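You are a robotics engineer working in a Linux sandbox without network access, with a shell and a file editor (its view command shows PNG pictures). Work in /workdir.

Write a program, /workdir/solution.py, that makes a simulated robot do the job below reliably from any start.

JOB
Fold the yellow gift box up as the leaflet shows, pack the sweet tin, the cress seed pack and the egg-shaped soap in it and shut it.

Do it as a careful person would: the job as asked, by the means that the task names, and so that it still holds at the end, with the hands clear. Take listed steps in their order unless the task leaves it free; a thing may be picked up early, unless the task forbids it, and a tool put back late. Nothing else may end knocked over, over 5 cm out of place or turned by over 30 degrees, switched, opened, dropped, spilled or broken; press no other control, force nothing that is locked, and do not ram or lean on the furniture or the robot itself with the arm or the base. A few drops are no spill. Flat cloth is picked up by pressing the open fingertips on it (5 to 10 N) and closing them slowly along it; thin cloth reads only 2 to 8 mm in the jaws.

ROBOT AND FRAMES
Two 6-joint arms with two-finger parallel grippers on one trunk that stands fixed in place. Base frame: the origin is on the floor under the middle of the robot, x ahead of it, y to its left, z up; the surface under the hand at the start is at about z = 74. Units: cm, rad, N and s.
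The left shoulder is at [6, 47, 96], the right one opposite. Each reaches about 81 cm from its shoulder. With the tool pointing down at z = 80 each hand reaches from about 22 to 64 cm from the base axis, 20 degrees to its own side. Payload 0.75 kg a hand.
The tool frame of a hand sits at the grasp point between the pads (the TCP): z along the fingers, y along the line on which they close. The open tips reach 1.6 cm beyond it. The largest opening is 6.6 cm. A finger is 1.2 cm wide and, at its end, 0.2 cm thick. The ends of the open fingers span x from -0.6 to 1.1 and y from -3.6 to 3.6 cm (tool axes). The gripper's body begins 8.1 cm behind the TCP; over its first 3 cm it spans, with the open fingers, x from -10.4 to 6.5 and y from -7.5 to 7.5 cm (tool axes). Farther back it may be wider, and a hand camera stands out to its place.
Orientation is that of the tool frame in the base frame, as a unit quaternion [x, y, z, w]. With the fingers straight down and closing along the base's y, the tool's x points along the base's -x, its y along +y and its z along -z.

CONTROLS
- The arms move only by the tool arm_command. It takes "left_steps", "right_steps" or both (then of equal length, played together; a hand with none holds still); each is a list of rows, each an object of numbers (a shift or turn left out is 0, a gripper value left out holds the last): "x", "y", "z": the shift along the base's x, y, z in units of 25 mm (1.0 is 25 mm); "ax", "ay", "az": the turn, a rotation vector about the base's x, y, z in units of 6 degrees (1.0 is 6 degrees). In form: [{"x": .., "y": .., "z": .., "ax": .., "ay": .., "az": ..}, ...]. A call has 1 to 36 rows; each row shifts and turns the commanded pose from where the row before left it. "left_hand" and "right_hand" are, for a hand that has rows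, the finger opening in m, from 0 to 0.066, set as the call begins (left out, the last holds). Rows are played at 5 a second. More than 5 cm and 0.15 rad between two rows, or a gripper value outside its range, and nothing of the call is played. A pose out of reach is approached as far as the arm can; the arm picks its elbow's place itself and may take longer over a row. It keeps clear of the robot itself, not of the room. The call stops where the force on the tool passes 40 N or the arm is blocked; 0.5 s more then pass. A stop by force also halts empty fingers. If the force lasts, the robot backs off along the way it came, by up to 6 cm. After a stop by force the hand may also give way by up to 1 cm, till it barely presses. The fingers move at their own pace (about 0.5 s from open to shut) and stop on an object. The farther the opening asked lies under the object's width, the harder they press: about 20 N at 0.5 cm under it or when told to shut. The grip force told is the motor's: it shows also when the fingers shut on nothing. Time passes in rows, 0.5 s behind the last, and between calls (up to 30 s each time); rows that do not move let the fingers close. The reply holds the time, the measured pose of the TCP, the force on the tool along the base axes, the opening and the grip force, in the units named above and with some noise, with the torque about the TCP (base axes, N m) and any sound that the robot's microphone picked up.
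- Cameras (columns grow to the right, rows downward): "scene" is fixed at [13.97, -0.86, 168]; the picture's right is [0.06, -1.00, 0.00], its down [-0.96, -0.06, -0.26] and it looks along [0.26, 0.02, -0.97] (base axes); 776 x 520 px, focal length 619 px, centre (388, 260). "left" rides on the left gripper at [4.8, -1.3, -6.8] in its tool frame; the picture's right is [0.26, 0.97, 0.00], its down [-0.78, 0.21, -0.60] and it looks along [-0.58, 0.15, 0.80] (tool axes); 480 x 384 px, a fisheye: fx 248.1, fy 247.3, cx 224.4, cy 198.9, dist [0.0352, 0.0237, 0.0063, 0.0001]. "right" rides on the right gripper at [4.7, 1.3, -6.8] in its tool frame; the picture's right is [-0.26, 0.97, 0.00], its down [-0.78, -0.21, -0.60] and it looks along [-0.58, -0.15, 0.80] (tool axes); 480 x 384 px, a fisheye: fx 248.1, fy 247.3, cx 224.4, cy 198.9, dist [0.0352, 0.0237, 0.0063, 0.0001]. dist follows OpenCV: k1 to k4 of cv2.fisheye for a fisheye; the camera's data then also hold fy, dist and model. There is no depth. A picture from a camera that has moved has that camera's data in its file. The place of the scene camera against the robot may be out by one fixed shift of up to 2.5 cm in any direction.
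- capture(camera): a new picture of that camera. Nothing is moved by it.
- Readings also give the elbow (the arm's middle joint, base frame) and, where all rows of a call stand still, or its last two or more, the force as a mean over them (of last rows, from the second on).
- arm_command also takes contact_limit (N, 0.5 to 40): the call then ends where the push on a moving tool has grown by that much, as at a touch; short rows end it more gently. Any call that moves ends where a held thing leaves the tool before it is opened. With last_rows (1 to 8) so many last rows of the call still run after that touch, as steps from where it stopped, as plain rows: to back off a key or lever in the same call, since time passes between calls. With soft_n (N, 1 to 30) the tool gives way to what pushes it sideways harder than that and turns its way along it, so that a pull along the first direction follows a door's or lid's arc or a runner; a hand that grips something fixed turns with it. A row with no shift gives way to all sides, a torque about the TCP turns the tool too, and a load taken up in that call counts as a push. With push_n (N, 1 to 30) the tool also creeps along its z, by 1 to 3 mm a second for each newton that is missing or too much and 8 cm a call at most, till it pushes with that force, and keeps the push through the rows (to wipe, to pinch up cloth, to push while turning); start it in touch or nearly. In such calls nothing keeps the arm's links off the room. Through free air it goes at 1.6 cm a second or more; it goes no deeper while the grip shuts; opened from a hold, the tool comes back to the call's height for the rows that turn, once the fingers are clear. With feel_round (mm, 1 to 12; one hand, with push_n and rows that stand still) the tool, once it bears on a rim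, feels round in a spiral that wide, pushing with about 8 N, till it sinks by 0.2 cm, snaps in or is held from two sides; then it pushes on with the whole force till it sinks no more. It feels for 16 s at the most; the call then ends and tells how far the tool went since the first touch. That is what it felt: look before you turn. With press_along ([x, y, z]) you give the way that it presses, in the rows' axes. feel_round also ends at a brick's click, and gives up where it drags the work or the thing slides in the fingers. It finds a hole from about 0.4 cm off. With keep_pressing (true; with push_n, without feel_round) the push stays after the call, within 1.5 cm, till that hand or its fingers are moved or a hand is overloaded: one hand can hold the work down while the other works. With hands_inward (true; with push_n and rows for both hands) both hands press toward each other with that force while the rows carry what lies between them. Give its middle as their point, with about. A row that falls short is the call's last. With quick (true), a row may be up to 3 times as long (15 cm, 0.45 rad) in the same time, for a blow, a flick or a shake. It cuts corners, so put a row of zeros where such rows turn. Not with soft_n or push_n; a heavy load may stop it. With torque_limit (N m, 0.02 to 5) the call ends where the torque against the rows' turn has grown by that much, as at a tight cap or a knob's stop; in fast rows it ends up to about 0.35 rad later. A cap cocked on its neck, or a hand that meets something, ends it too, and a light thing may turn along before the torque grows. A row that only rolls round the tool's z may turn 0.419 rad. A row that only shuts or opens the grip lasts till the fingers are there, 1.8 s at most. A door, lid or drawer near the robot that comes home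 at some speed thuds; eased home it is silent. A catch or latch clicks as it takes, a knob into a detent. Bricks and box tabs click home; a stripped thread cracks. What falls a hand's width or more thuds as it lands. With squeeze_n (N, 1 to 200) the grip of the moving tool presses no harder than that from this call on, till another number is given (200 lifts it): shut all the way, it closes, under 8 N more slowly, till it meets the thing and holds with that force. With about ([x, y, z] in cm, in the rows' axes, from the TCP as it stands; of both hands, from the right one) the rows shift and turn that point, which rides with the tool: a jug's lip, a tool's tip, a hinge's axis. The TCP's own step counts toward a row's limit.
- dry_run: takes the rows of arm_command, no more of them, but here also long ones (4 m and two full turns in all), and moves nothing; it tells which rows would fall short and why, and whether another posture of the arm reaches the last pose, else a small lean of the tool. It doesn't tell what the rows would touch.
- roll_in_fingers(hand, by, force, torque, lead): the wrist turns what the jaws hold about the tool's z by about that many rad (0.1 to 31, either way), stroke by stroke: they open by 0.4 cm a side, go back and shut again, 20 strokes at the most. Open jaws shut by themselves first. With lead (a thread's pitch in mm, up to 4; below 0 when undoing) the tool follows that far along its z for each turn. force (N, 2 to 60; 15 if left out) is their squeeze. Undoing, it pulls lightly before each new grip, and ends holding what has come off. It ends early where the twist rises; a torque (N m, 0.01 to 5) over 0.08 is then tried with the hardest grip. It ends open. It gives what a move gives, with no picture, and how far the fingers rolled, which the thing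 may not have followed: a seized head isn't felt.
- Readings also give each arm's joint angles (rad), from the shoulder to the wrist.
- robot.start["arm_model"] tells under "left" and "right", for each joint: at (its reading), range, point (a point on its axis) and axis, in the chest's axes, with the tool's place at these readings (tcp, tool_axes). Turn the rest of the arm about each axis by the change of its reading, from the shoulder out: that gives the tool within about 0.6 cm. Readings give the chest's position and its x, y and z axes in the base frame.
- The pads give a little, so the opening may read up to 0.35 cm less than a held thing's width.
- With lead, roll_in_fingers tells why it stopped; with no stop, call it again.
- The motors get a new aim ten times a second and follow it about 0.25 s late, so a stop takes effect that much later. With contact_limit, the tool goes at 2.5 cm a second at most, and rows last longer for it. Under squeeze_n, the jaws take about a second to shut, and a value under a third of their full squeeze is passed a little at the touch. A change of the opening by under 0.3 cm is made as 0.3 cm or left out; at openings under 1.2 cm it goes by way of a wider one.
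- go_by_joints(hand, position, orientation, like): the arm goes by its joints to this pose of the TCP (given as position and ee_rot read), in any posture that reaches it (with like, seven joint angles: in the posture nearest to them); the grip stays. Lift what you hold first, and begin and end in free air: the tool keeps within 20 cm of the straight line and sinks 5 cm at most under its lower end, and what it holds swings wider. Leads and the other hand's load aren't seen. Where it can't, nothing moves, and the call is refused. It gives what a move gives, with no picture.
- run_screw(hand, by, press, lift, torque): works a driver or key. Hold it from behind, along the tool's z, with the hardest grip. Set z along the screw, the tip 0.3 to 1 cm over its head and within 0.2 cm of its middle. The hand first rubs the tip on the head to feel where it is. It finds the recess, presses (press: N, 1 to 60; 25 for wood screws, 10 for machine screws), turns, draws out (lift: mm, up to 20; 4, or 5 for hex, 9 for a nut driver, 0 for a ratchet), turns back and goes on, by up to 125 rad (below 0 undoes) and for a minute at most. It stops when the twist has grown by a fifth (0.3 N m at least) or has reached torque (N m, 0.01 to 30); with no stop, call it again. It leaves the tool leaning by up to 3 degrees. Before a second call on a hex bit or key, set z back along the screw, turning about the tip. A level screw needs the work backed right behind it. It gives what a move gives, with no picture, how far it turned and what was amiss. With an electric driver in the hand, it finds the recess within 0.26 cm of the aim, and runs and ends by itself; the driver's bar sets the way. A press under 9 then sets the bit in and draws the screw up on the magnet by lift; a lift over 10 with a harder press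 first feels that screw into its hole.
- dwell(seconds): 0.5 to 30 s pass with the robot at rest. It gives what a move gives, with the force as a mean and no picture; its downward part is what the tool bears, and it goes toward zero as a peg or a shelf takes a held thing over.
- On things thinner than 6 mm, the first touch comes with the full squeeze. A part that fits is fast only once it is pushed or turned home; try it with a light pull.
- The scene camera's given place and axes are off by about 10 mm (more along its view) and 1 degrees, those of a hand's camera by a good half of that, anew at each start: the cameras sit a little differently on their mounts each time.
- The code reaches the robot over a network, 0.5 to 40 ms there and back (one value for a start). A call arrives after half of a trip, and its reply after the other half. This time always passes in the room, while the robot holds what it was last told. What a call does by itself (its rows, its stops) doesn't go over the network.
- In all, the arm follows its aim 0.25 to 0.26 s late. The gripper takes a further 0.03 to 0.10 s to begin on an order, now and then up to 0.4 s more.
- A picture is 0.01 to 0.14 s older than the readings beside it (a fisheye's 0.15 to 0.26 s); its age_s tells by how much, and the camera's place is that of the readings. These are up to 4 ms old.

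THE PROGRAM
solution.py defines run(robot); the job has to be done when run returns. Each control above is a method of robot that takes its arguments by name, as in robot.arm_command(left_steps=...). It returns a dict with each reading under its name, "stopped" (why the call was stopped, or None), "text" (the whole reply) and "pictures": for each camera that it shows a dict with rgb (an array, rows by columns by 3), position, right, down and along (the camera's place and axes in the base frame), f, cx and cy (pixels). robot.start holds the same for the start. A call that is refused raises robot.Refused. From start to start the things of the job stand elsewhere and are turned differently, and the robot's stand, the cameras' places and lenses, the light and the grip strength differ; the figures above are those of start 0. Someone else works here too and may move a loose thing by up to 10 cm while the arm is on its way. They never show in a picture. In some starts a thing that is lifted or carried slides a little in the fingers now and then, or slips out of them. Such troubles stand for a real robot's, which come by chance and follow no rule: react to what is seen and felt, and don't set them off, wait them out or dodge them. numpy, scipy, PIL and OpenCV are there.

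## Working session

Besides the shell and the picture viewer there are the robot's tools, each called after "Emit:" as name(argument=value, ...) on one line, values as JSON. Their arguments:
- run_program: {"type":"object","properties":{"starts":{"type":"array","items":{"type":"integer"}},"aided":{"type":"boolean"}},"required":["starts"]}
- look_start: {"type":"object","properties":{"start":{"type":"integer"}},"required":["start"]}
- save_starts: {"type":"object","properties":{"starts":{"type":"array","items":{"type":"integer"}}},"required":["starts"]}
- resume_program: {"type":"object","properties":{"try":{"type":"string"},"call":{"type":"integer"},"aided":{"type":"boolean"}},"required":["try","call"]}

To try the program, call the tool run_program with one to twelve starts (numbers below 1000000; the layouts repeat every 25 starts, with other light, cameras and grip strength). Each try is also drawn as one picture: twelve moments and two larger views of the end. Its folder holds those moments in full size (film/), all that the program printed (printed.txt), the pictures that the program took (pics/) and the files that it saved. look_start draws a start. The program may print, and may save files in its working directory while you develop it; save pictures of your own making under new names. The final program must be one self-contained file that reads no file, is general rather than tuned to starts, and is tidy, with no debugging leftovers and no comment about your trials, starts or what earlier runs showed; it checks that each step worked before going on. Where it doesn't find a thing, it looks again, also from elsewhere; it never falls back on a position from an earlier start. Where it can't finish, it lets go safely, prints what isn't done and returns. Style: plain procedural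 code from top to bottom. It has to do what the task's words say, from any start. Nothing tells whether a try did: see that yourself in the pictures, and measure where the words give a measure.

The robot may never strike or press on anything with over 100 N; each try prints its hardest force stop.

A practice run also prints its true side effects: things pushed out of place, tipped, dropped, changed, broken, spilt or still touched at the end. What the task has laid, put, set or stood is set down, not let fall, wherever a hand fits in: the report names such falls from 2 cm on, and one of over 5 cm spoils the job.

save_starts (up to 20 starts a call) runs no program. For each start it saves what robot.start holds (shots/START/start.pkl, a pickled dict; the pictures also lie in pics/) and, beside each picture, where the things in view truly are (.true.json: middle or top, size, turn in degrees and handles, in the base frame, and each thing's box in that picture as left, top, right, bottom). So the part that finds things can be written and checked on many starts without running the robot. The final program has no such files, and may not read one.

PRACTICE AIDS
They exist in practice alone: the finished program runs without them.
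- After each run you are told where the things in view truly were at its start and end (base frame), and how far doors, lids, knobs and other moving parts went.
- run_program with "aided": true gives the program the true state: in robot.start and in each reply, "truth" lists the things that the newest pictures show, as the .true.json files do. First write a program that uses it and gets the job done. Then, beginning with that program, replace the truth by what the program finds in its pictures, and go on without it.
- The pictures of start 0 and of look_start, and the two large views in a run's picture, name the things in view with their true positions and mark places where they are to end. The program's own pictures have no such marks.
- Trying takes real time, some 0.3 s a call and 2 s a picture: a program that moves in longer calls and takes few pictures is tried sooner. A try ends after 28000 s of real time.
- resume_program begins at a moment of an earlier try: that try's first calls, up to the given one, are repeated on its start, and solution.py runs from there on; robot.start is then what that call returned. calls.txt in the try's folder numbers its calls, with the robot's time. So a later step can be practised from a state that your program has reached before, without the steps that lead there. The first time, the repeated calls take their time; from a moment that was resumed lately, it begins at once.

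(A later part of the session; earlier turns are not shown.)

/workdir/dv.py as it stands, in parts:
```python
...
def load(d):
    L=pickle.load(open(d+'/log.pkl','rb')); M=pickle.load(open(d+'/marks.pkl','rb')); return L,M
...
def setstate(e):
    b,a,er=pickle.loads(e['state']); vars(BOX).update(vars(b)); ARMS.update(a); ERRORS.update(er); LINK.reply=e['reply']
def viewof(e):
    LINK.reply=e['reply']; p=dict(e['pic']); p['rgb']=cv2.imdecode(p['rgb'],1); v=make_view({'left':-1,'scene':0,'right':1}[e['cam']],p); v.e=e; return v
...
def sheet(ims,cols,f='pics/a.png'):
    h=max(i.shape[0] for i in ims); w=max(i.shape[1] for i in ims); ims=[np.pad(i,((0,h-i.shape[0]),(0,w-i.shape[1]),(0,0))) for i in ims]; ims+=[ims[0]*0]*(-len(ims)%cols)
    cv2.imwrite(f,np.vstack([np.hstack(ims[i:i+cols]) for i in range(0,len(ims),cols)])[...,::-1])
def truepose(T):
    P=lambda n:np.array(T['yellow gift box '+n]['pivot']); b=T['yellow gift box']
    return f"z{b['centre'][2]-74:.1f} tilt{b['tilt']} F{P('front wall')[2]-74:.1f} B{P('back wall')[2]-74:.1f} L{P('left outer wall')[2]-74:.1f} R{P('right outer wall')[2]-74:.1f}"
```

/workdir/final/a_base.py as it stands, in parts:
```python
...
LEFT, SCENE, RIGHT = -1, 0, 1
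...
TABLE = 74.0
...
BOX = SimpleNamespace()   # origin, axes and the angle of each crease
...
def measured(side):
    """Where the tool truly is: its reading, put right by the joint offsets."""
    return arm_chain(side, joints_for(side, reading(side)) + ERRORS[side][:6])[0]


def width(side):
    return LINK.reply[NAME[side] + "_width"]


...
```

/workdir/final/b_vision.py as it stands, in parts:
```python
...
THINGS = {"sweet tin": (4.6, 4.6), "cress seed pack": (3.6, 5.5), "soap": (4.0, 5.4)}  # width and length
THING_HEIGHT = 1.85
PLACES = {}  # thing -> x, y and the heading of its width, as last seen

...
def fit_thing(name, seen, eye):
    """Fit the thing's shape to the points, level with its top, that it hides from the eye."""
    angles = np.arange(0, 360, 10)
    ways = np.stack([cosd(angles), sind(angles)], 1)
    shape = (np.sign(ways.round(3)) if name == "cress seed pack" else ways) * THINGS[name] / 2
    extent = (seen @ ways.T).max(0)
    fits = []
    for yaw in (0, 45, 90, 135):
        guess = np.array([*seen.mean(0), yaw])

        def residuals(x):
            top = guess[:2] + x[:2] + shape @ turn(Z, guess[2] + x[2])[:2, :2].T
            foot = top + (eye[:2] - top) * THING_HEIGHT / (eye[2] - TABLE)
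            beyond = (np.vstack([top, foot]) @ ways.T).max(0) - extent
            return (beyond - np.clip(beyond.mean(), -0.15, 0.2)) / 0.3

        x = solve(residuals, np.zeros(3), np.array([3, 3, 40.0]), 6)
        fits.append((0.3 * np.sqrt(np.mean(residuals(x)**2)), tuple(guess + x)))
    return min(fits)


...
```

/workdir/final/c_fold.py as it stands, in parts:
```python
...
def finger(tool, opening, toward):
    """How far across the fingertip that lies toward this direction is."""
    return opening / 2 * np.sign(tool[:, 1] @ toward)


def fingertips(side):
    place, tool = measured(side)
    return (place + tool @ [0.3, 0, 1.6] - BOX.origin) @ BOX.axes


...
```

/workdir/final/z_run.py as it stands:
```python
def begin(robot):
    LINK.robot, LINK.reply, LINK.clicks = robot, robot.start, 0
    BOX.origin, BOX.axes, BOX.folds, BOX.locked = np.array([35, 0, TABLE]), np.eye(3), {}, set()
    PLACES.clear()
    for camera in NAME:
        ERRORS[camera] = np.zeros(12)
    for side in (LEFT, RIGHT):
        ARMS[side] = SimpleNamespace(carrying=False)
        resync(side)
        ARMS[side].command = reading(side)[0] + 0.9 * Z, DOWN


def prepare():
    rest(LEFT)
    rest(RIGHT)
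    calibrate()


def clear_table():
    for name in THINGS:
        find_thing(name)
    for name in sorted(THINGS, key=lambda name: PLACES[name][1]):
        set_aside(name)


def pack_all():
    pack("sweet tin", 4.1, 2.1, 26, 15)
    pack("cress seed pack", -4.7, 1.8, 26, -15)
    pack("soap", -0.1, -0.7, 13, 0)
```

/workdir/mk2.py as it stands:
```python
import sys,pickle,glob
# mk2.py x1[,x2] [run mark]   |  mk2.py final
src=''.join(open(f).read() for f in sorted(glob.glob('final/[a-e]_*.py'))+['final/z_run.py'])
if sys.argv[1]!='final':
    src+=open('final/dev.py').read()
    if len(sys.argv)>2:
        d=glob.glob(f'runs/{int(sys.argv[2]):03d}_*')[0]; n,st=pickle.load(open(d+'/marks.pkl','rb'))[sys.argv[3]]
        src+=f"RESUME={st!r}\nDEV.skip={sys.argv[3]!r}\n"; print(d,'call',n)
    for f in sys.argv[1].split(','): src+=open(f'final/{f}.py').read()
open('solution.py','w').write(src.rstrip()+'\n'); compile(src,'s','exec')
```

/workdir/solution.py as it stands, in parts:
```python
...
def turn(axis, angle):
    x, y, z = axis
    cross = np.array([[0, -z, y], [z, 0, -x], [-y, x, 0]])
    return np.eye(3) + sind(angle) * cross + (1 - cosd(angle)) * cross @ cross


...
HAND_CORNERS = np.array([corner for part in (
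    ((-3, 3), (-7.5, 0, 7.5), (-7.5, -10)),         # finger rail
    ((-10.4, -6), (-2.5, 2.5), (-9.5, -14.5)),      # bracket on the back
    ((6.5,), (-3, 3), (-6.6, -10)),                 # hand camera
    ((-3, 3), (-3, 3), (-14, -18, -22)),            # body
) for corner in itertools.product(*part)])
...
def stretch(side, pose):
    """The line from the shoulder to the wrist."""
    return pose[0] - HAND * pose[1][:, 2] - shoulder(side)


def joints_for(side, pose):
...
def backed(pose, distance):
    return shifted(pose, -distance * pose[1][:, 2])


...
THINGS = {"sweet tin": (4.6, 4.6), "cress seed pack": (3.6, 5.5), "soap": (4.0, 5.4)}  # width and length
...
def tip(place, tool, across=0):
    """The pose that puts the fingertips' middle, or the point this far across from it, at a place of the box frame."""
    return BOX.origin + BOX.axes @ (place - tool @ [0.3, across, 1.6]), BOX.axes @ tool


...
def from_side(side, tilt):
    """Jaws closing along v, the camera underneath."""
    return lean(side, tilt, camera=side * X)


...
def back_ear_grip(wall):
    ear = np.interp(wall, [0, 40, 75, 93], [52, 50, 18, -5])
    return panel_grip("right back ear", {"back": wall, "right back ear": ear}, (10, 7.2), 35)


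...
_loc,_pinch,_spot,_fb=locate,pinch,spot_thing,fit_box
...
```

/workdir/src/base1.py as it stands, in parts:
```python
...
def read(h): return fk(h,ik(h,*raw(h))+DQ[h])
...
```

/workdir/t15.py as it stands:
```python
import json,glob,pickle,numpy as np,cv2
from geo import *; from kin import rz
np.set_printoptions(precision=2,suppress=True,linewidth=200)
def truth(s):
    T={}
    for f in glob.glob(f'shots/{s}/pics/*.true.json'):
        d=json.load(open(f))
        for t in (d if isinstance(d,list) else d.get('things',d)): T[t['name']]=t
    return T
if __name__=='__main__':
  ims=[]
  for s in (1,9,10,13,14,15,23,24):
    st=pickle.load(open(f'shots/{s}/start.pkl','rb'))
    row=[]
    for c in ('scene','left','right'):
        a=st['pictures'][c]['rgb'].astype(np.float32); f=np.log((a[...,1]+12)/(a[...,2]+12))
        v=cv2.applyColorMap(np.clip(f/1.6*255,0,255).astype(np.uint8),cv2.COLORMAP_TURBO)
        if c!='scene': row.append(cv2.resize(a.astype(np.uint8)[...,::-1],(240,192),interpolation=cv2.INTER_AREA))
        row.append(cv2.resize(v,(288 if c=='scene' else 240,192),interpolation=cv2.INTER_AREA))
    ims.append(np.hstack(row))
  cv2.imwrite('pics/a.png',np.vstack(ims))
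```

View /workdir/runs/047_start17/film.png

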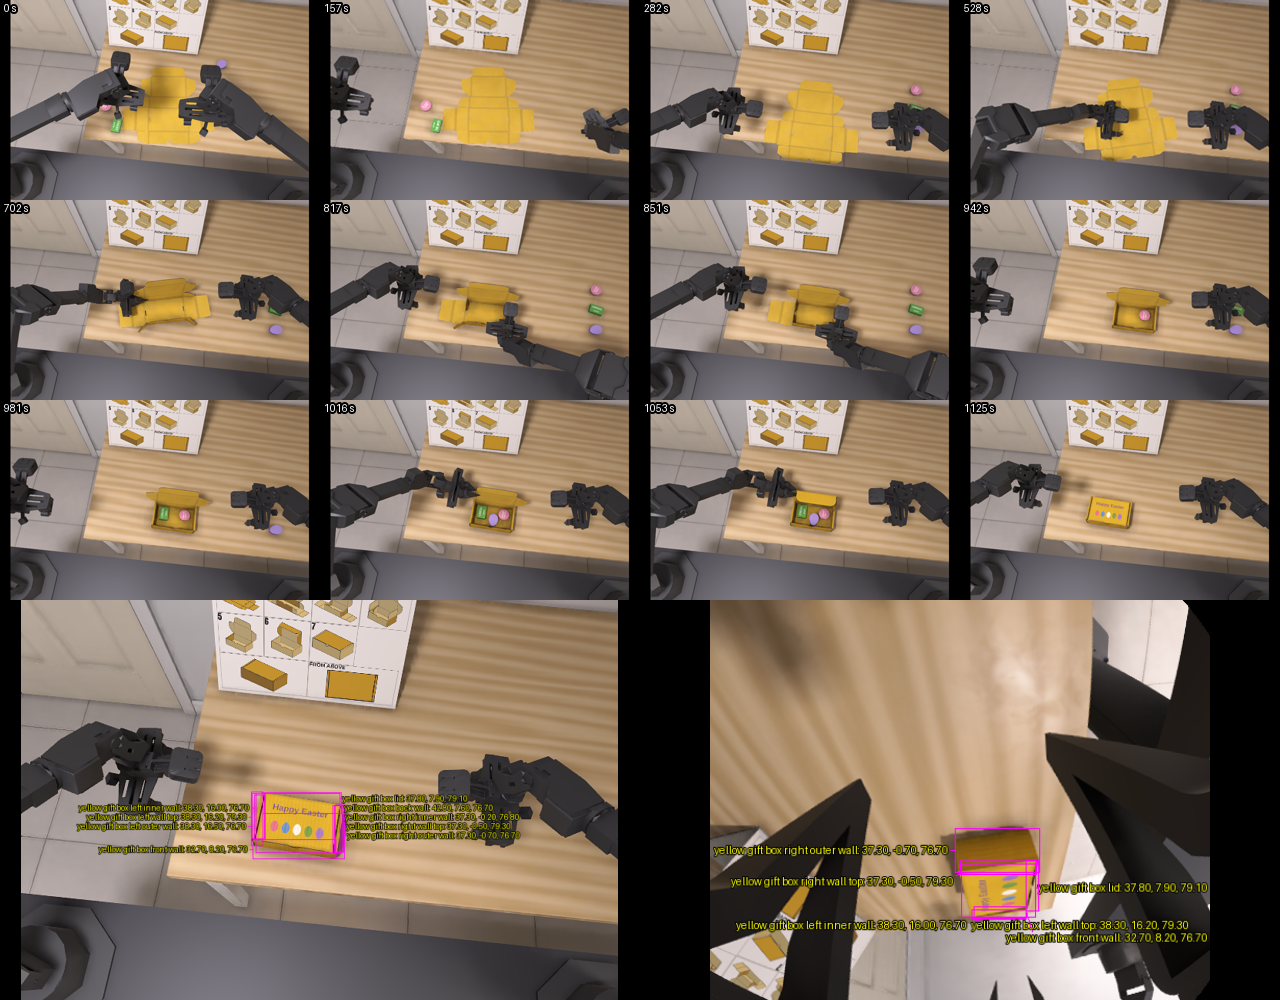

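```bash
cd /workdir && cat > t26.py <<'E'
from dv import *
L,M=load('runs/047_start17')
for e in L:
    if 131<=e['n']<=136 or 144<=e['n']<=148 or 262<=e['n']<=281:
        setstate(e); r=e['reply']; p,t=measured(RIGHT)
        tl=BOX.axes.T@t; o=finger(tl,width(RIGHT),X)
        print(e['n'],e['call'],r['time'],'tips',fingertips(RIGHT),'outer',fingertips(RIGHT)+tl[:,1]*o,r['right_width'],r['right_finger_force'],r['right_wrist_force'],'L',fingertips(LEFT))
    if e['n'] in(270,279): print(e['truth']['yellow gift box right back ear'],truepose(e['truth']))
E
python t26.py; grep -n "def pry" -A28 src/lib.py
```

```text
131 arm_command 292.1 tips [10.25  6.9   1.19] outer [13.51  6.94  0.93] 6.55 0.2 [-2.2, -3.8, 2.9] L [-4.01  3.17  0.56]
132 arm_command 293.4 tips [10.34  6.86  0.29] outer [13.63  6.89  0.07] 6.59 1.5 [-6.8, -8.5, 14.1] L [-4.01  3.18  0.55]
133 arm_command 301.6 tips [10.58  7.3   0.37] outer [12.96  7.3   0.21] 4.77 2.4 [2.3, -0.4, -3.9] L [-4.02  3.18  0.55]
134 arm_command 303.5 tips [8.51 7.2  3.12] outer [10.26  7.19  2.99] 3.51 0.1 [0.4, -0.3, -5.4] L [-4.01  3.18  0.55]
135 arm_command 305.0 tips [11.62  7.34  7.18] outer [14.91  7.32  6.93] 6.59 0.1 [0.1, -0.8, -5.0] L [-4.    3.19  0.56]
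136 arm_command 309.6 tips [24.86  1.36 14.95] outer [24.95 -1.94 14.95] 6.59 0.1 [6.7, 5.5, -1.9] L [-3.99  3.2   0.56]
144 arm_command 322.9 tips [10.1   6.98  1.44] outer [13.38  6.99  1.2 ] 6.59 0.1 [0.2, -1.7, 4.0] L [-4.05  3.29  0.58]
145 arm_command 324.3 tips [10.08  7.06  0.31] outer [13.37  7.07  0.05] 6.59 0.0 [-4.2, -4.1, 13.3] L [-4.05  3.3   0.57]
146 arm_command 332.4 tips [10.6   7.21  0.26] outer [12.55  7.2   0.13] 3.91 1.1 [0.9, 0.4, -3.7] L [-4.03  3.3   0.58]
147 arm_command 334.7 tips [8.49 7.29 2.86] outer [9.54 7.28 2.78] 2.1 0.1 [-0.3, -2.2, -6.2] L [-4.02  3.31  0.58]
148 arm_command 336.4 tips [11.71  7.32  7.02] outer [15.    7.31  6.79] 6.59 0.1 [-1.1, 0.6, -6.2] L [-4.02  3.31  0.58]
262 arm_command 600.0 tips [11.82 10.24  6.06] outer [13.   10.26  5.13] 3.0 0.0 [-24.9, -13.1, 5.7] L [-2.6   3.08  0.56]
263 arm_command 602.5 tips [10.12  7.8   1.8 ] outer [13.4   7.86  1.54] 6.59 0.0 [0.4, 0.6, 1.5] L [-2.6   3.07  0.56]
264 arm_command 603.8 tips [10.23  7.62  0.33] outer [13.51  7.65  0.08] 6.59 0.0 [0.8, 0.3, 6.0] L [-2.6   3.08  0.56]
265 arm_command 612.4 tips [11.47  7.77  0.26] outer [12.94  7.76  0.18] 2.96 2.1 [0.6, -4.3, -2.6] L [-2.6   3.08  0.56]
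266 arm_command 614.9 tips [8.78 7.88 3.5 ] outer [9.76 7.88 3.43] 1.95 0.0 [2.6, 0.5, -4.9] L [-2.62  3.13  0.56]
267 arm_command 616.5 tips [11.82  8.    7.48] outer [15.11  8.    7.24] 6.59 0.0 [2.9, 4.1, -5.6] L [-2.62  3.13  0.56]
268 arm_command 619.8 tips [24.21 -5.89 15.18] outer [25.06 -2.71 15.19] 6.59 0.1 [6.5, 7.5, -0.8] L [-2.61  3.13  0.56]
269 capture 619.8 tips [24.21 -5.89 15.18] outer [25.06 -2.71 15.19] 6.59 0.1 [6.5, 7.5, -0.8] L [-2.61  3.13  0.56]
270 capture 619.8 tips [24.21 -5.89 15.18] outer [25.06 -2.71 15.19] 6.59 0.1 [6.5, 7.5, -0.8] L [-2.61  3.13  0.56]
{'name': 'yellow gift box right back ear', 'centre': [41.1, -9.3, 75.3], 'handles': [[41.1, -10.8, 76.2]], 'moves': 'turns', 'axis': [-0.96, -0.29, 0.0], 'pivot': [40.7, -7.4, 74.1], 'now': 32.2, 'shut_open': [90.0, 0.0]} z0.1 tilt0 F0.1 B0.1 L0.1 R0.1
271 arm_command 624.1 tips [12.91  7.47  2.47] outer [14.08  7.47  1.54] 3.0 0.2 [-15.3, -9.0, 4.7] L [-2.54  3.04  0.56]
272 arm_command 626.4 tips [9.78 7.1  1.69] outer [10.95  7.1   0.76] 3.0 0.0 [-15.0, -10.7, 5.2] L [-2.53  3.03  0.56]
273 arm_command 627.7 tips [9.66 7.12 1.8 ] outer [9.69 7.12 1.77] 0.08 33.0 [12.4, 6.6, 1.4] L [-2.54  3.04  0.56]
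274 arm_command 628.4 tips [9.51 7.36 2.21] outer [9.54 7.36 2.18] 0.08 32.8 [-28.7, -21.4, 4.1] L [-2.49  3.13  0.66]
275 arm_command 629.5 tips [9.5  7.39 2.25] outer [9.53 7.39 2.23] 0.08 33.4 [-27.2, -21.3, 4.1] L [-2.48  3.14  0.68]
276 arm_command 630.8 tips [9.47 7.48 2.37] outer [9.5  7.48 2.34] 0.08 32.9 [-22.4, -18.1, 4.5] L [-2.49  3.15  0.74]
277 arm_command 633.4 tips [8.92 7.46 2.67] outer [8.95 7.46 2.65] 0.08 33.2 [-16.6, -11.0, 3.6] L [-15.52   4.88   7.86]
278 arm_command 638.9 tips [9.42 5.69 3.38] outer [9.42 5.65 3.37] 0.08 32.9 [-8.5, -3.5, 6.3] L [-15.61   4.79   7.81]
279 capture 638.9 tips [9.42 5.69 3.38] outer [9.42 5.65 3.37] 0.08 32.9 [-8.5, -3.5, 6.3] L [-15.61   4.79   7.81]
{'name': 'yellow gift box right back ear', 'centre': [39.0, -9.2, 77.9], 'handles': [[39.6, -10.8, 77.5]], 'moves': 'turns', 'axis': [0.05, 0.03, -1.0], 'pivot': [38.1, -7.2, 78.1], 'now': -4.0, 'shut_open': [90.0, 0.0]} z1.0 tilt7 F0.1 B1.6 L1.1 R0.9
280 arm_command 641.1 tips [10.32  5.22  3.39] outer [10.32  5.18  3.39] 0.08 33.2 [-5.0, -2.4, 4.0] L [-6.85  4.78  3.44]
281 arm_command 642.5 tips [10.36  5.26  3.39] outer [10.37  5.2   3.39] 0.11 32.8 [-3.4, -1.5, 4.1] L [-6.74  4.82  3.41]
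20:def pry(s,edge,d,n,L,x,A=45,tilt=6,side=0,pre=1.3,press=.35,via=(),step=.5,roll=0,tag='pry',**expect):
21-    e=np.array([*edge,0.]); d=unit([*d,0.]); n=np.array([*n,0.]); Z=np.array([0,0,1.])
22-    R=turned(d,side,frame(D(*(d*sind(tilt)-Z*cosd(tilt))),D(*(np.array(x)-d*(d@x))))); y=low(R); S['y']={HAND[s]:y}
23-    cx=.3-(.6*np.sign(R[2,0]) if side else 0)
24-    mv(s,[*via,tip(e-d*.9+Z*4,R,y,cx),tip(e-d*.9+Z*1,R,y,cx)],grip=6.6,free=True)
25-    mv(s,[tip(e-d*.8-Z*press,R,y,cx),tip(e+d*pre-Z*press,R,y,cx)],step=.4); print('   at edge',tipnow(HAND[s],y,cx)-e)
26-    mv(s,[tip(e-n*L+Rot.from_rotvec(np.cross(n,Z)*np.radians(a)).apply(n*L+d*pre),turned(np.cross(n,Z),a*roll,R),y,cx) for a in np.linspace(0,A,7)[1:]],step=step)
27-    print('   lifted',tipnow(HAND[s],y,cx)-e); snap(tag,cam=HAND[s],track=0,**expect)
28-    p,R=S['aim'][HAND[s]]; mv(s,[(p+D(*(-d*3+Z*1.5)),R),(p+D(*(-d*3+Z*5)),R)]); snap(tag+' rest',cam=HAND[s])
29:def pry(s,edge,d,n,L,x,A=45,tilt=4,side=0,sq=4,sq2=None,press=.4,rel=0,via=(),step=1.2,roll=0,gap=.55,back=.8,key='F'):
30-    h=HAND[s]; e=np.array([*edge,0.]); d=unit([*d,0.]); n=np.array([*n,0.]); Z=np.array([0,0,1.])
31-    R=turned(d,side,frame(D(*(d*sind(tilt)-Z*cosd(tilt))),D(*(np.array(x)-d*(d@x))))); y=low(R)
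32-    cx=.3-(.6*np.sign(R[2,0]) if side else 0); T=[]
33-    def say():
34-        t=tipnow(h,np.sign(y)*S['r'][h+'_width']/2,cx)-e; T.append(f"d{t@d:.2f} w{t[2]:.2f} o{S['r'][h+'_width']} f{S['r'][h+'_finger_force']} Fz{S['r'][h+'_wrist_force'][2]:.0f} |")
35-    mv(s,[*via,tip(e-d*gap+Z*3,R,y,cx),tip(e-d*gap+Z*1,R,y,cx)],grip=6.6,free=True)
36-    mv(s,[tip(e-d*gap-Z*press,R,y,cx)],step=.4); say()
37-    mv(s,[tip(e-d*gap+Z*(rel-press),R,y,cx)]*8,grip=0,squeeze_n=sq); say()
38-    mv(s,[tip(e-n*L+Rot.from_rotvec(np.cross(n,Z)*np.radians(a)).apply(n*L-d*gap),turned(np.cross(n,Z),a*roll,R),y,cx) for a in np.linspace(0,A,int(np.radians(A)*L/step)+2)[1:]],step=5,squeeze_n=sq2 or sq); say()
39-    p,R=S['aim'][h]; mv(s,[(p,R),(p+D(*(-d*3+Z*1.5)),R),(p+D(*(-d*3+Z*4)),R)],grip=6.6); print('   ',*T); snap(f'pry t{tilt} sq{sq} st{step}',cam=h,**{key:0})
40-    return sum(S['A'].get(k,0) for k in {'F':['F'],'B':['B','lid'],'row':['row','rwt','riw'],'low':['low','lwt','liw']}.get(key,[key]))>2
41:def pry(s,edge,d,n,L,x,A=45,tilt=4,side=0,sq=3,pre=.6,via=(),step=1.2,roll=0,gap=.45,key='F'):
42-    h=HAND[s]; e=np.array([*edge,0.]); d=unit([*d,0.]); n=np.array([*n,0.]); Z=np.array([0,0,1.])
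43-    R=turned(d,side,frame(D(*(d*sind(tilt)-Z*cosd(tilt))),D(*(np.array(x)-d*(d@x))))); y=low(R)
44-    cx=.3-(.6*np.sign(R[2,0]) if side else 0); T=[]
45-    def say():
46-        t=tipnow(h,np.sign(y)*S['r'][h+'_width']/2,cx)-e; T.append(f"d{t@d:.2f} w{t[2]:.2f} o{S['r'][h+'_width']} f{S['r'][h+'_finger_force']} |")
47-    mv(s,[*via,tip(e-d*gap+Z*3,R,y,cx),tip(e-d*gap+Z*1,R,y,cx)],grip=6.6,free=True)
48-    mv(s,[tip(e-d*gap-Z*.5,R,y,cx)],step=.4); say()
49-    mv(s,[tip(e-d*gap-Z*.5,R,y,cx)]*4+[tip(e-d*gap+Z*.1,R,y,cx)],step=.06,grip=0,squeeze_n=sq); say()
50-    mv(s,[tip(e-n*L+Rot.from_rotvec(np.cross(n,Z)*np.radians(a)).apply(n*L+d*(pre-gap))+Z*.1,turned(np.cross(n,Z),a*roll,R),y,cx) for a in np.linspace(0,A,int(np.radians(A)*L/step)+2)],step=5); say()
51-    p,R=S['aim'][h]; mv(s,[(p,R),(p+D(*(-d*3+Z*1.5)),R),(p+D(*(-d*3+Z*4)),R)],grip=6.6); print('   ',*T); snap(f'pry t{tilt} sq{sq} pre{pre} st{step}',cam=h,**{key:0})
52-    return sum(S['A'].get(k,0) for k in {'F':['F'],'B':['B','lid'],'row':['row','rwt','riw'],'low':['low','lwt','liw']}.get(key,[key]))>2
53-def unload(s):
54-    if S.get('load',{}).get(HAND[s],np.zeros(3)).any(): mv(s,[S['aim'][HAND[s]]]*3+[up(s,.5)],load=np.zeros(3))
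55-def hold(s,u,v=0,t=38,o=6.6,via=(),f=13):
56-    unload(s); R=flat(s,t); mv(s,[*via,tip((s*u,v,2.5),R),tip((s*u,v,1.2),R)],grip=o,free=True); mv(s,tip((s*u,v,.4),R),step=.4); mv(s,[S['aim'][HAND[s]]]*4,load=np.array([0,0,-f]))
57-def drag(s,x,y,yaw=-90):
58-    O=np.array([x,y,74.]); B=rz(np.radians(yaw)); p,R=S['aim'][HAND[s]]; T=B@S['B'].T; g=O+T@(p-S['O'])
59-    mv(s,(g,T@R),step=.7,load=[0,0,-10]+unit(g-p)*4); mv(s,[(g,T@R)],load=np.array([0,0,-13])); S['O'],S['B']=O,B
60-def about(pose,o,axis,deg):
61-    T=Rot.from_rotvec(D(*axis)*np.radians(deg)).as_matrix(); c=W(*o); return c+T@(pose[0]-c),T@pose[1]
62-def ff(s): return f"o{S['r'][HAND[s]+'_width']} f{S['r'][HAND[s]+'_finger_force']}"
63-def raise_wall(s,t,A=55):
64-    k='FB'[t>0]; h=HAND[s]
65-    R=turned((-s*cosd(42),0,sind(42)),s*t*17,lean(s,42,x=(0,-1,0))); y=low(R,3); v=t*7.2
66-    mv(s,[up(s,2,2),tip((s*14,v,5),R,y),tip((s*13.8,v,1.2),R,y)],grip=3,free=True,squeeze_n=200)
67-    mv(s,[tip((s*13.6,v,.5),R,y),tip((s*10.7,v,.55),R,y)],step=.5); S['y']={h:y}; st()
68-    p=S['aim'][h]; mv(s,[p]*2,grip=0); snap('pinched '+ff(s),cam=h,track=0)
69-    for a0,a in ((0,25),(25,A)):
```

```bash
cd /workdir && cat runs/047_start2/out.txt | cut -c1-150 | grep -v '^  ' | head -40; cat > t27.py <<'E'
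from dv import *
import solution as S
ims=[]
_ft=S.fit_thing
def ft(n,seen,eye):
    r=_ft(n,seen,eye); print('   fit',n,round(r[0],2),np.round(r[1],1),'area',round(len(seen)*.0225,1),'eye',(eye-[*r[1][:2],74]).round(1)); return r
S.fit_thing=ft
for d in ('runs/047_start2','runs/047_start17'):
    L,M=load(d); out=open(d+'/out.txt').read().split('\n')
    seen=0
    for l in out:
        w=l.split()
        if len(w)>3 and (w[1]=='no' or w[1]=='spot' and w[3]!='scene'):
            if w[1]=='no':
                seen+=1
                if seen>1: continue
            e=L[int(w[0])-1]; setstate(e); v=viewof(e); name=[n for n in THINGS if n[:4] in l][0]
            print(l[:60]); S._spot(v,name); ims.append(cv2.resize(v.lens['rgb'],None,fx=.6,fy=.6,interpolation=cv2.INTER_AREA))
sheet(ims[:10],5)
E
python t27.py
```

```text
50 == mark prepare t 129.1
51 spot sweet scene [ 52.1  24.1 135. ] ERR [ 0.1 -0.1]
52 spot cress scene [ 44.9  32.8 143.1] ERR [-0.1 -0.2]
53 spot soap scene [ 43.2 -16.8 103.3] ERR [-0.3 -0.3]
54 spot soap scene [ 43.2 -16.8 103.7] ERR [-0.3 -0.3]
56 spot soap right [ 43.  -16.7 100. ] ERR [-0.5 -0.2]
64 spot soap scene [ 36.1 -46.4  65.7] ERR [-0.4 -0.6]
65 spot sweet scene [ 52.1  24.1 135.1] ERR [ 0.1 -0.1]
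67 spot sweet left [51.4 23.4 44.3] ERR [-0.6 -0.8]
75 spot sweet scene [33.2 -0.1 -0. ] ERR [-0.3 -0.2]
77 no spot sweet tin
79 spot sweet scene [33.2 -0.1 90. ] ERR [-0.3 -0.2]
81 no spot sweet tin
83 spot sweet scene [33.2 -0.1 -0. ] ERR [-0.3 -0.2]
85 no spot sweet tin
87 spot sweet scene [33.3 -0.1 90. ] ERR [-0.2 -0.2]
89 no spot sweet tin
91 spot sweet scene [33.3 -0.1 -0. ] ERR [-0.2 -0.2]
93 no spot sweet tin
95 spot sweet scene [33.2 -0.1 90. ] ERR [-0.3 -0.2]
97 no spot sweet tin
99 spot sweet scene [33.2 -0.1 -0. ] ERR [-0.3 -0.2]
101 spot sweet right [ 33.8  -0.5 133.7] ERR [ 0.3 -0.6]
111 END  widths 6.6 6.58
111 Traceback (most recent call last):
RuntimeError: the sweet tin can't be set aside

56 spot soap right [ 43.  -16.7 100. ] ERR [-0.5 -0.2]
   fit soap 0.07 [ 43.  -16.7 100. ] area 21.6 eye [-13.8  -2.5   9.2]
67 spot sweet left [51.4 23.4 44.3] ERR [-0.6 -0.8]
   fit sweet tin 0.19 [51.4 23.4 44.3] area 18.1 eye [ 7.4  8.7 11.5]
   fit sweet tin 1.34 [ 35.4 -44.7  48.8] area 33.5 eye [23.4 76.9 11.5]
77 no spot sweet tin
   fit sweet tin 0.22 [33.8 -0.5 19. ] area 19.4 eye [-10.6   7.4  11.8]
101 spot sweet right [ 33.8  -0.5 133.7] ERR [ 0.3 -0.6]
   fit sweet tin 0.22 [ 33.8  -0.5 133.7] area 19.4 eye [-10.6   7.3  12. ]
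56 spot soap right [ 64.5 -22.9  43.2] ERR [-0.2 -0.6]
   fit soap 0.05 [ 64.5 -22.9  43.2] area 22.7 eye [-11.6   6.1   8.9]
67 spot cress left [31.4 20.9 83.5] ERR [0.1 0. ]
   fit cress seed pack 0.06 [31.4 20.9 83.5] area 21.0 eye [ 9.8 -0.2 11.1]
77 spot cress right [45.3 -0.2 -8.2] ERR [-0.3 -0.1]
   fit cress seed pack 0.05 [45.3 -0.2 -8.2] area 23.3 eye [ -2.2 -10.9  11.2]
88 spot sweet left [39.6 26.4 17.1] ERR [ 0.2 -0.3]
   fit sweet tin 0.18 [39.6 26.4 17.1] area 18.5 eye [-1.1 10.1 10.6]
98 spot sweet right [45.4  0.7 24.2] ERR [0.  0.3]
   fit sweet tin 0.17 [45.4  0.7 24.2] area 18.8 eye [-6.  -9.5 11.4]
448 spot sweet right [ 54.4 -46.9  -0. ] ERR [-0.  -0.4]
   fit sweet tin 0.15 [ 54.4 -46.9  -0. ] area 20.9 eye [-26.7   2.6  28.1]
453 spot sweet right [ 58.2 -47.4  90. ] ERR [-2.2 -0.5]
   fit sweet tin 0.08 [ 58.2 -47.4  90. ] area 17.9 eye [-6.9  1.3 15.5]
455 spot sweet right [ 60.5 -47.6  -0. ] ERR [-0.5 -0.6]
   fit sweet tin 0.07 [ 60.5 -47.6  -0. ] area 17.8 eye [-5.3  1.1 15.1]
457 spot sweet right [ 60.3 -47.5  90. ] ERR [-0.7 -0.5]
   fit sweet tin 0.03 [ 60.3 -47.5  90. ] area 17.4 eye [-2.7  0.8 15.3]
478 spot cress right [ 44.8 -46.5 -14.6] ERR [-0.5 -0.4]
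   fit cress seed pack 0.11 [ 44.8 -46.5 -14.6] area 23.8 eye [-17.1   2.3  28. ]
483 spot cress right [ 44.6 -46.4 -15.7] ERR [-0.7 -0.3]
   fit cress seed pack 0.05 [ 44.6 -46.4 -15.7] area 16.9 eye [ 0.1  2.7 15.7]
502 spot soap right [ 35.7 -45.7  15.3] ERR [-0.7 -0.4]
   fit soap 0.06 [ 35.7 -45.7  15.3] area 16.6 eye [-0.9 -0.6 15.6]
```

View /workdir/pics/a.png

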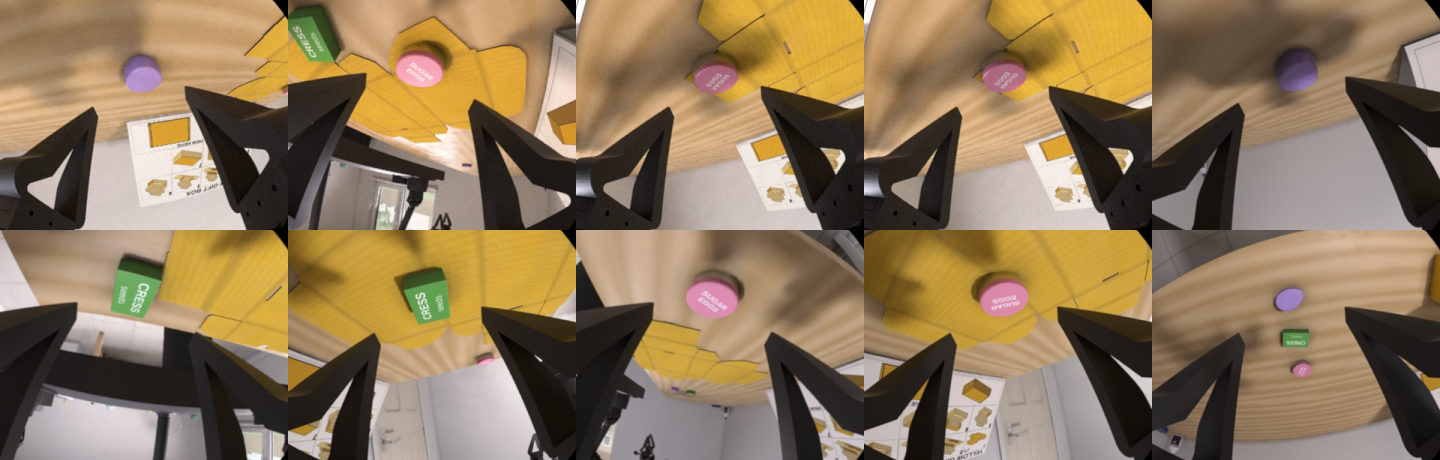

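```bash
cd /workdir && python - <<'E'
import re
s=open('final/b_vision.py').read()
s=s.replace('''THING_HEIGHT = 1.85
''','''THING_HEIGHT, TIN_LID_HEIGHT = 1.85, 0.6  # of the tin, only the lid is coloured
''')
s=s.replace('''    extent = (seen @ ways.T).max(0)
''','''    depth = TIN_LID_HEIGHT if name == "sweet tin" else THING_HEIGHT
    extent = (seen @ ways.T).max(0)
''').replace("(eye[:2] - top) * THING_HEIGHT / (eye[2] - TABLE)","(eye[:2] - top) * depth / (eye[2] - TABLE - THING_HEIGHT + depth)")
open('final/b_vision.py','w').write(s)
E
python mk2.py x2; for d in 0.45 0.6 0.75; do echo == $d; sed "s/^ims=\[\]/ims=[];S.TIN_LID_HEIGHT=$d/" t27.py > /tmp/t.py; PYTHONPATH=. python /tmp/t.py | grep "fit sweet" | cut -c14-45 | tr '\n' '|'; echo; done; python -c "
import t15
for s in (2,17):
    T=t15.truth(s); print([(t['name'],t.get('size')) for t in (T.values() if isinstance(T,dict) else T) if 'box ' not in t['name']])" 2>&1 | tail -2
```

```text
== 0.45

== 0.6

== 0.75

[('yellow gift box', [17.1, 10.2, 0.2]), ('sweet tin', [4.6, 4.6, 1.9]), ('cress seed pack', [5.5, 3.6, 1.8]), ('egg-shaped soap', [4.0, 5.4, 1.8])]
[('yellow gift box', [17.1, 10.2, 0.2]), ('sweet tin', [4.6, 4.6, 1.9]), ('cress seed pack', [5.5, 3.6, 1.8]), ('egg-shaped soap', [4.0, 5.4, 1.8])]Traceback (most recent call last):
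  File "/tmp/t.py", line 1, in <module>
    from dv import *
  File "/workdir/dv.py", line 2, in <module>
    from solution import *
  File "/workdir/solution.py", line 12, in <module>
    import cv2
ModuleNotFoundError: No module named 'cv2'
Traceback (most recent call last):
  File "/tmp/t.py", line 1, in <module>
    from dv import *
  File "/workdir/dv.py", line 2, in <module>
    from solution import *
  File "/workdir/solution.py", line 12, in <module>
    import cv2
ModuleNotFoundError: No module named 'cv2'
Traceback (most recent call last):
  File "/tmp/t.py", line 1, in <module>
    from dv import *
  File "/workdir/dv.py", line 2, in <module>
    from solution import *
  File "/workdir/solution.py", line 12, in <module>
    import cv2
ModuleNotFoundError: No module named 'cv2'
```

```bash
cd /workdir && for d in 0.45 0.6 0.75; do echo == $d; sed "s/^ims=\[\]/ims=[];S.TIN_LID_HEIGHT=$d/" t27.py > tt.py; python tt.py | grep "fit sweet" | cut -c17-36 | tr '\n' '|'; echo; done
```

```text
== 0.45
 0.04 [ 51.7  23.8 1| 2.81 [ 37.5 -38.9  | 0.05 [33.4 -0.2 45.| 0.05 [33.4 -0.2 45.| 0.04 [39.5 26.8 45.| 0.04 [ 45.2   0.3 1| 0.08 [ 53.8 -46.9  | 0.02 [ 58.1 -47.4  | 0.02 [ 60.3 -47.6  | 0.03 [ 60.3 -47.5 1|
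== 0.6
 0.03 [51.7 23.7 -0.| 2.32 [ 37.3 -39.9  | 0.04 [ 33.4  -0.2 1| 0.04 [ 33.4  -0.3 1| 0.03 [ 39.5  26.7 1| 0.02 [45.2  0.3 45.| 0.06 [ 53.9 -46.9  | 0.02 [ 58.1 -47.4 1| 0.03 [ 60.4 -47.6  | 0.03 [ 60.3 -47.5 1|
== 0.75
 0.03 [51.7 23.7 -0.| 1.8 [ 36.9 -40.9  -| 0.04 [33.5 -0.3 -0.| 0.05 [ 33.5  -0.3 1| 0.03 [ 39.5  26.7 1| 0.02 [45.2  0.4 -0.| 0.04 [ 53.9 -46.9  | 0.03 [ 58.1 -47.4  | 0.03 [ 60.4 -47.6  | 0.03 [ 60.3 -47.5 1|
```

```bash
cd /workdir && cat > tt.py <<'E'
from solution import *
np.set_printoptions(precision=2,suppress=True,linewidth=200)
for x in (28.5,31,34):
  for y in (-3,-8,-12):
    for yaw in (-80,-88,-96):
        BOX.origin,BOX.axes=np.array([x,y,74.]),turn(Z,yaw)
        Q=np.array([joints_for(RIGHT,p) for p in [backed(back_ear_grip(0),6)]+[back_ear_grip(a) for a in np.linspace(0,93,16)]+[backed(back_ear_grip(93),7)]])
        L=np.array([joints_for(LEFT,p) for p in (tip((-4,7.2,.4),from_side(LEFT,38)),tip((-6.6,5.11,3.3),from_side(LEFT,62)))])
        far=max((p[0]+HAND_CORNERS@p[1].T)[:,0].max() for p in [backed(back_ear_grip(0),6)]+[back_ear_grip(a) for a in np.linspace(0,93,16)])
        print(x,y,yaw,'R q2',Q[:2,1],'reach %.1f'%np.linalg.norm(stretch(RIGHT,backed(back_ear_grip(0),6))),'q5',Q[:,4].min().round(2),Q[:,4].max().round(2),'L q2',L[:,1],'q5',L[:,4],'far %.0f'%far)
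E
python tt.py; python - <<'E'
import pickle
s=pickle.load(open('/workdir/shots/17/start.pkl','rb'))
print([j['range'] for j in s['arm_model']['right']['joints']] if 'joints' in s['arm_model']['right'] else s['arm_model']['right'].keys())
E
cat mock2.py | head -60
```

```text
28.5 -3 -80 R q2 [1.02 1.02] reach 55.6 q5 0.62 1.64 L q2 [0.68 0.66] q5 [0.31 0.81] far 60
28.5 -3 -88 R q2 [0.88 0.92] reach 51.4 q5 0.51 1.47 L q2 [0.73 0.7 ] q5 [0.43 0.82] far 58
28.5 -3 -96 R q2 [0.76 0.83] reach 47.1 q5 0.42 1.31 L q2 [0.78 0.75] q5 [0.56 0.87] far 55
28.5 -8 -80 R q2 [0.95 0.95] reach 53.5 q5 0.65 1.62 L q2 [0.77 0.71] q5 [0.3  0.71] far 60
28.5 -8 -88 R q2 [0.83 0.86] reach 49.5 q5 0.56 1.47 L q2 [0.81 0.75] q5 [0.44 0.74] far 58
28.5 -8 -96 R q2 [0.72 0.78] reach 45.4 q5 0.46 1.33 L q2 [0.87 0.81] q5 [0.58 0.79] far 55
28.5 -12 -80 R q2 [0.9  0.91] reach 52.1 q5 0.69 1.62 L q2 [0.84 0.76] q5 [0.33 0.63] far 60
28.5 -12 -88 R q2 [0.8  0.83] reach 48.3 q5 0.59 1.48 L q2 [0.9  0.81] q5 [0.47 0.66] far 58
28.5 -12 -96 R q2 [0.7  0.76] reach 44.3 q5 0.5 1.36 L q2 [0.97 0.86] q5 [0.62 0.74] far 55
31 -3 -80 R q2 [1.12 1.1 ] reach 57.8 q5 0.66 1.73 L q2 [0.72 0.69] q5 [0.35 0.79] far 62
31 -3 -88 R q2 [0.95 0.98] reach 53.7 q5 0.54 1.53 L q2 [0.76 0.73] q5 [0.48 0.82] far 60
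31 -3 -96 R q2 [0.82 0.88] reach 49.4 q5 0.44 1.37 L q2 [0.82 0.78] q5 [0.61 0.87] far 58
31 -8 -80 R q2 [1.03 1.02] reach 55.8 q5 0.69 1.7 L q2 [0.8  0.74] q5 [0.35 0.69] far 62
31 -8 -88 R q2 [0.89 0.92] reach 51.9 q5 0.59 1.54 L q2 [0.85 0.78] q5 [0.49 0.73] far 60
31 -8 -96 R q2 [0.78 0.83] reach 47.8 q5 0.49 1.39 L q2 [0.92 0.84] q5 [0.63 0.81] far 58
31 -12 -80 R q2 [0.98 0.97] reach 54.5 q5 0.72 1.7 L q2 [0.88 0.79] q5 [0.38 0.61] far 62
31 -12 -88 R q2 [0.86 0.88] reach 50.7 q5 0.63 1.55 L q2 [0.94 0.84] q5 [0.53 0.67] far 60
31 -12 -96 R q2 [0.76 0.8 ] reach 46.8 q5 0.53 1.41 L q2 [1.02 0.9 ] q5 [0.68 0.75] far 58
34 -3 -80 R q2 [1.38 1.23] reach 60.5 q5 0.7 1.94 L q2 [0.76 0.72] q5 [0.4  0.77] far 65
34 -3 -88 R q2 [1.06 1.06] reach 56.5 q5 0.58 1.63 L q2 [0.81 0.77] q5 [0.53 0.81] far 63
34 -3 -96 R q2 [0.9  0.95] reach 52.2 q5 0.47 1.44 L q2 [0.88 0.83] q5 [0.67 0.89] far 61
34 -8 -80 R q2 [1.17 1.12] reach 58.6 q5 0.74 1.83 L q2 [0.85 0.77] q5 [0.41 0.68] far 65
34 -8 -88 R q2 [0.99 1.  ] reach 54.7 q5 0.62 1.62 L q2 [0.91 0.82] q5 [0.56 0.74] far 63
34 -8 -96 R q2 [0.86 0.9 ] reach 50.6 q5 0.52 1.46 L q2 [0.98 0.89] q5 [0.71 0.82] far 61
34 -12 -80 R q2 [1.1  1.06] reach 57.4 q5 0.77 1.81 L q2 [0.93 0.82] q5 [0.45 0.6 ] far 65
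34 -12 -88 R q2 [0.95 0.96] reach 53.7 q5 0.66 1.63 L q2 [1.   0.88] q5 [0.6  0.67] far 63
34 -12 -96 R q2 [0.83 0.87] reach 49.7 q5 0.57 1.48 L q2 [1.1  0.95] q5 [0.77 0.77] far 61
dict_keys(['at', 'range', 'point', 'axis', 'slides', 'tcp', 'tool_axes'])
import sys,pickle,numpy as np, solution as M, kin, traceback
from scipy.spatial.transform import Rotation as Rot
from t15 import truth
G=dict(vars(kin)); G['HANDS']=('left','right'); exec(open('src/chk.py').read(),G)
N=M.NAME
def go(s):
    T=truth(s); T['soap']=T['egg-shaped soap']; opens={'left':6.6,'right':6.6}; P={n:np.array([*T[n]['centre'][:2],T[n]['yaw']+90*(n[0]=='c')]) for n in M.THINGS}; held={}; SEEN={}
    class R:
        Refused=KeyError
        def __init__(r): r.start=pickle.load(open(f'shots/{s}/start.pkl','rb')); r.n=0
        def reply(r):
            o=dict(text='click',stopped=None,time=r.n)
            for k in (-1,1):
                p,Q=M.ARMS[k].aim; h=N[k]; w=max(opens[h],.08 if any(f.name=='pinch' for f in traceback.extract_stack()) and not any(f.name=='hold_right_wall' for f in traceback.extract_stack()) else .5)
                if opens[h]>1 and h in held: P[held.pop(h)]=np.array([*(p+Q@[.3,0,1.4])[:2],M.heading(Q[:,1])])
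                for n in P:
                    if opens[h]==0 and np.linalg.norm(p-[*P[n][:2],75])<2.2: held[h]=n
                if h in held: w=M.THINGS[held[h]][0]
                o.update({h+'_position':p,h+'_ee_rot':Rot.from_matrix(Q).as_quat(),h+'_width':w,h+'_finger_force':1,h+'_wrist_force':[0,0,0]})
            return o
        def arm_command(r,**k):
            r.n+=1
            for h in opens:
                if h+'_hand' in k: opens[h]=k[h+'_hand']*100
            W=G['WORST']; E=M.card_edges(M.BOX.origin,M.BOX.axes,M.BOX.folds)[:,0]
            st=[f for f in traceback.extract_stack() if 'solution' in f.filename and f.name not in('move','call','main','run','carry')]; free=any(f.name=='travel' for f in st)
            for side,poses in ROWS:
                G['check'](poses,opens); p,Q=poses[N[side]]; Y=(E-p)@Q
                if not any(f.name in('slide_box','rock_box') for f in st[-1:]):
                  for m,(_,eq) in G['hand_cloud'](N[side],opens[N[side]]).items():
                    d=round(float((Y@eq[:,:3].T+eq[:,3]).max(1).min()),1)
                    if d<.5 and m[0]!='f' or d<0 and free: W[m+'-card']=min(d,W.get(m+'-card',9))
            ROWS.clear(); W2={k:v for k,v in W.items() if not('reach' in k and v>2.5 or 'finger' in k and 'table' in k and v>-.6)}
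            key='<'.join(f'{f.name}:{f.lineno}' for f in st[::-1] if f.name!='travel')
            if W2 and SEEN.get('last')!=W2: print(s,key[:60],W2)
            SEEN['last']=W2; W.clear(); return r.reply()
        def dwell(r,**k): return r.reply()
    def cal(): b=T['yellow gift box']; M.BOX.origin=np.array([*b['centre'][:2],74.]); M.BOX.axes=M.turn(M.Z,b['yaw'])
    def spot(v,n): M.PLACES[n]=P[n].copy(); return True
    M.calibrate=cal; M.look=lambda c:None; M.spot_thing=spot; M.locate=lambda *h,**k:dict(M.BOX.folds); M.crease_angle=lambda n,*a,**k:M.BOX.folds.get(n,0)
    r=R(); M.begin(r)
    try:
        for st in M.STAGES[:int(sys.argv[1])]: getattr(M,st)()
    except RuntimeError as e: print(s,'FAIL',e)
ROWS=[]; _row=M.row_to
def row(side,pose,load): r=_row(side,pose,load); ROWS.append((side,{N[k]:M.ARMS[k].aim for k in(-1,1)})); return r
M.row_to=row
for s in sys.argv[2:]: go(int(s))
```

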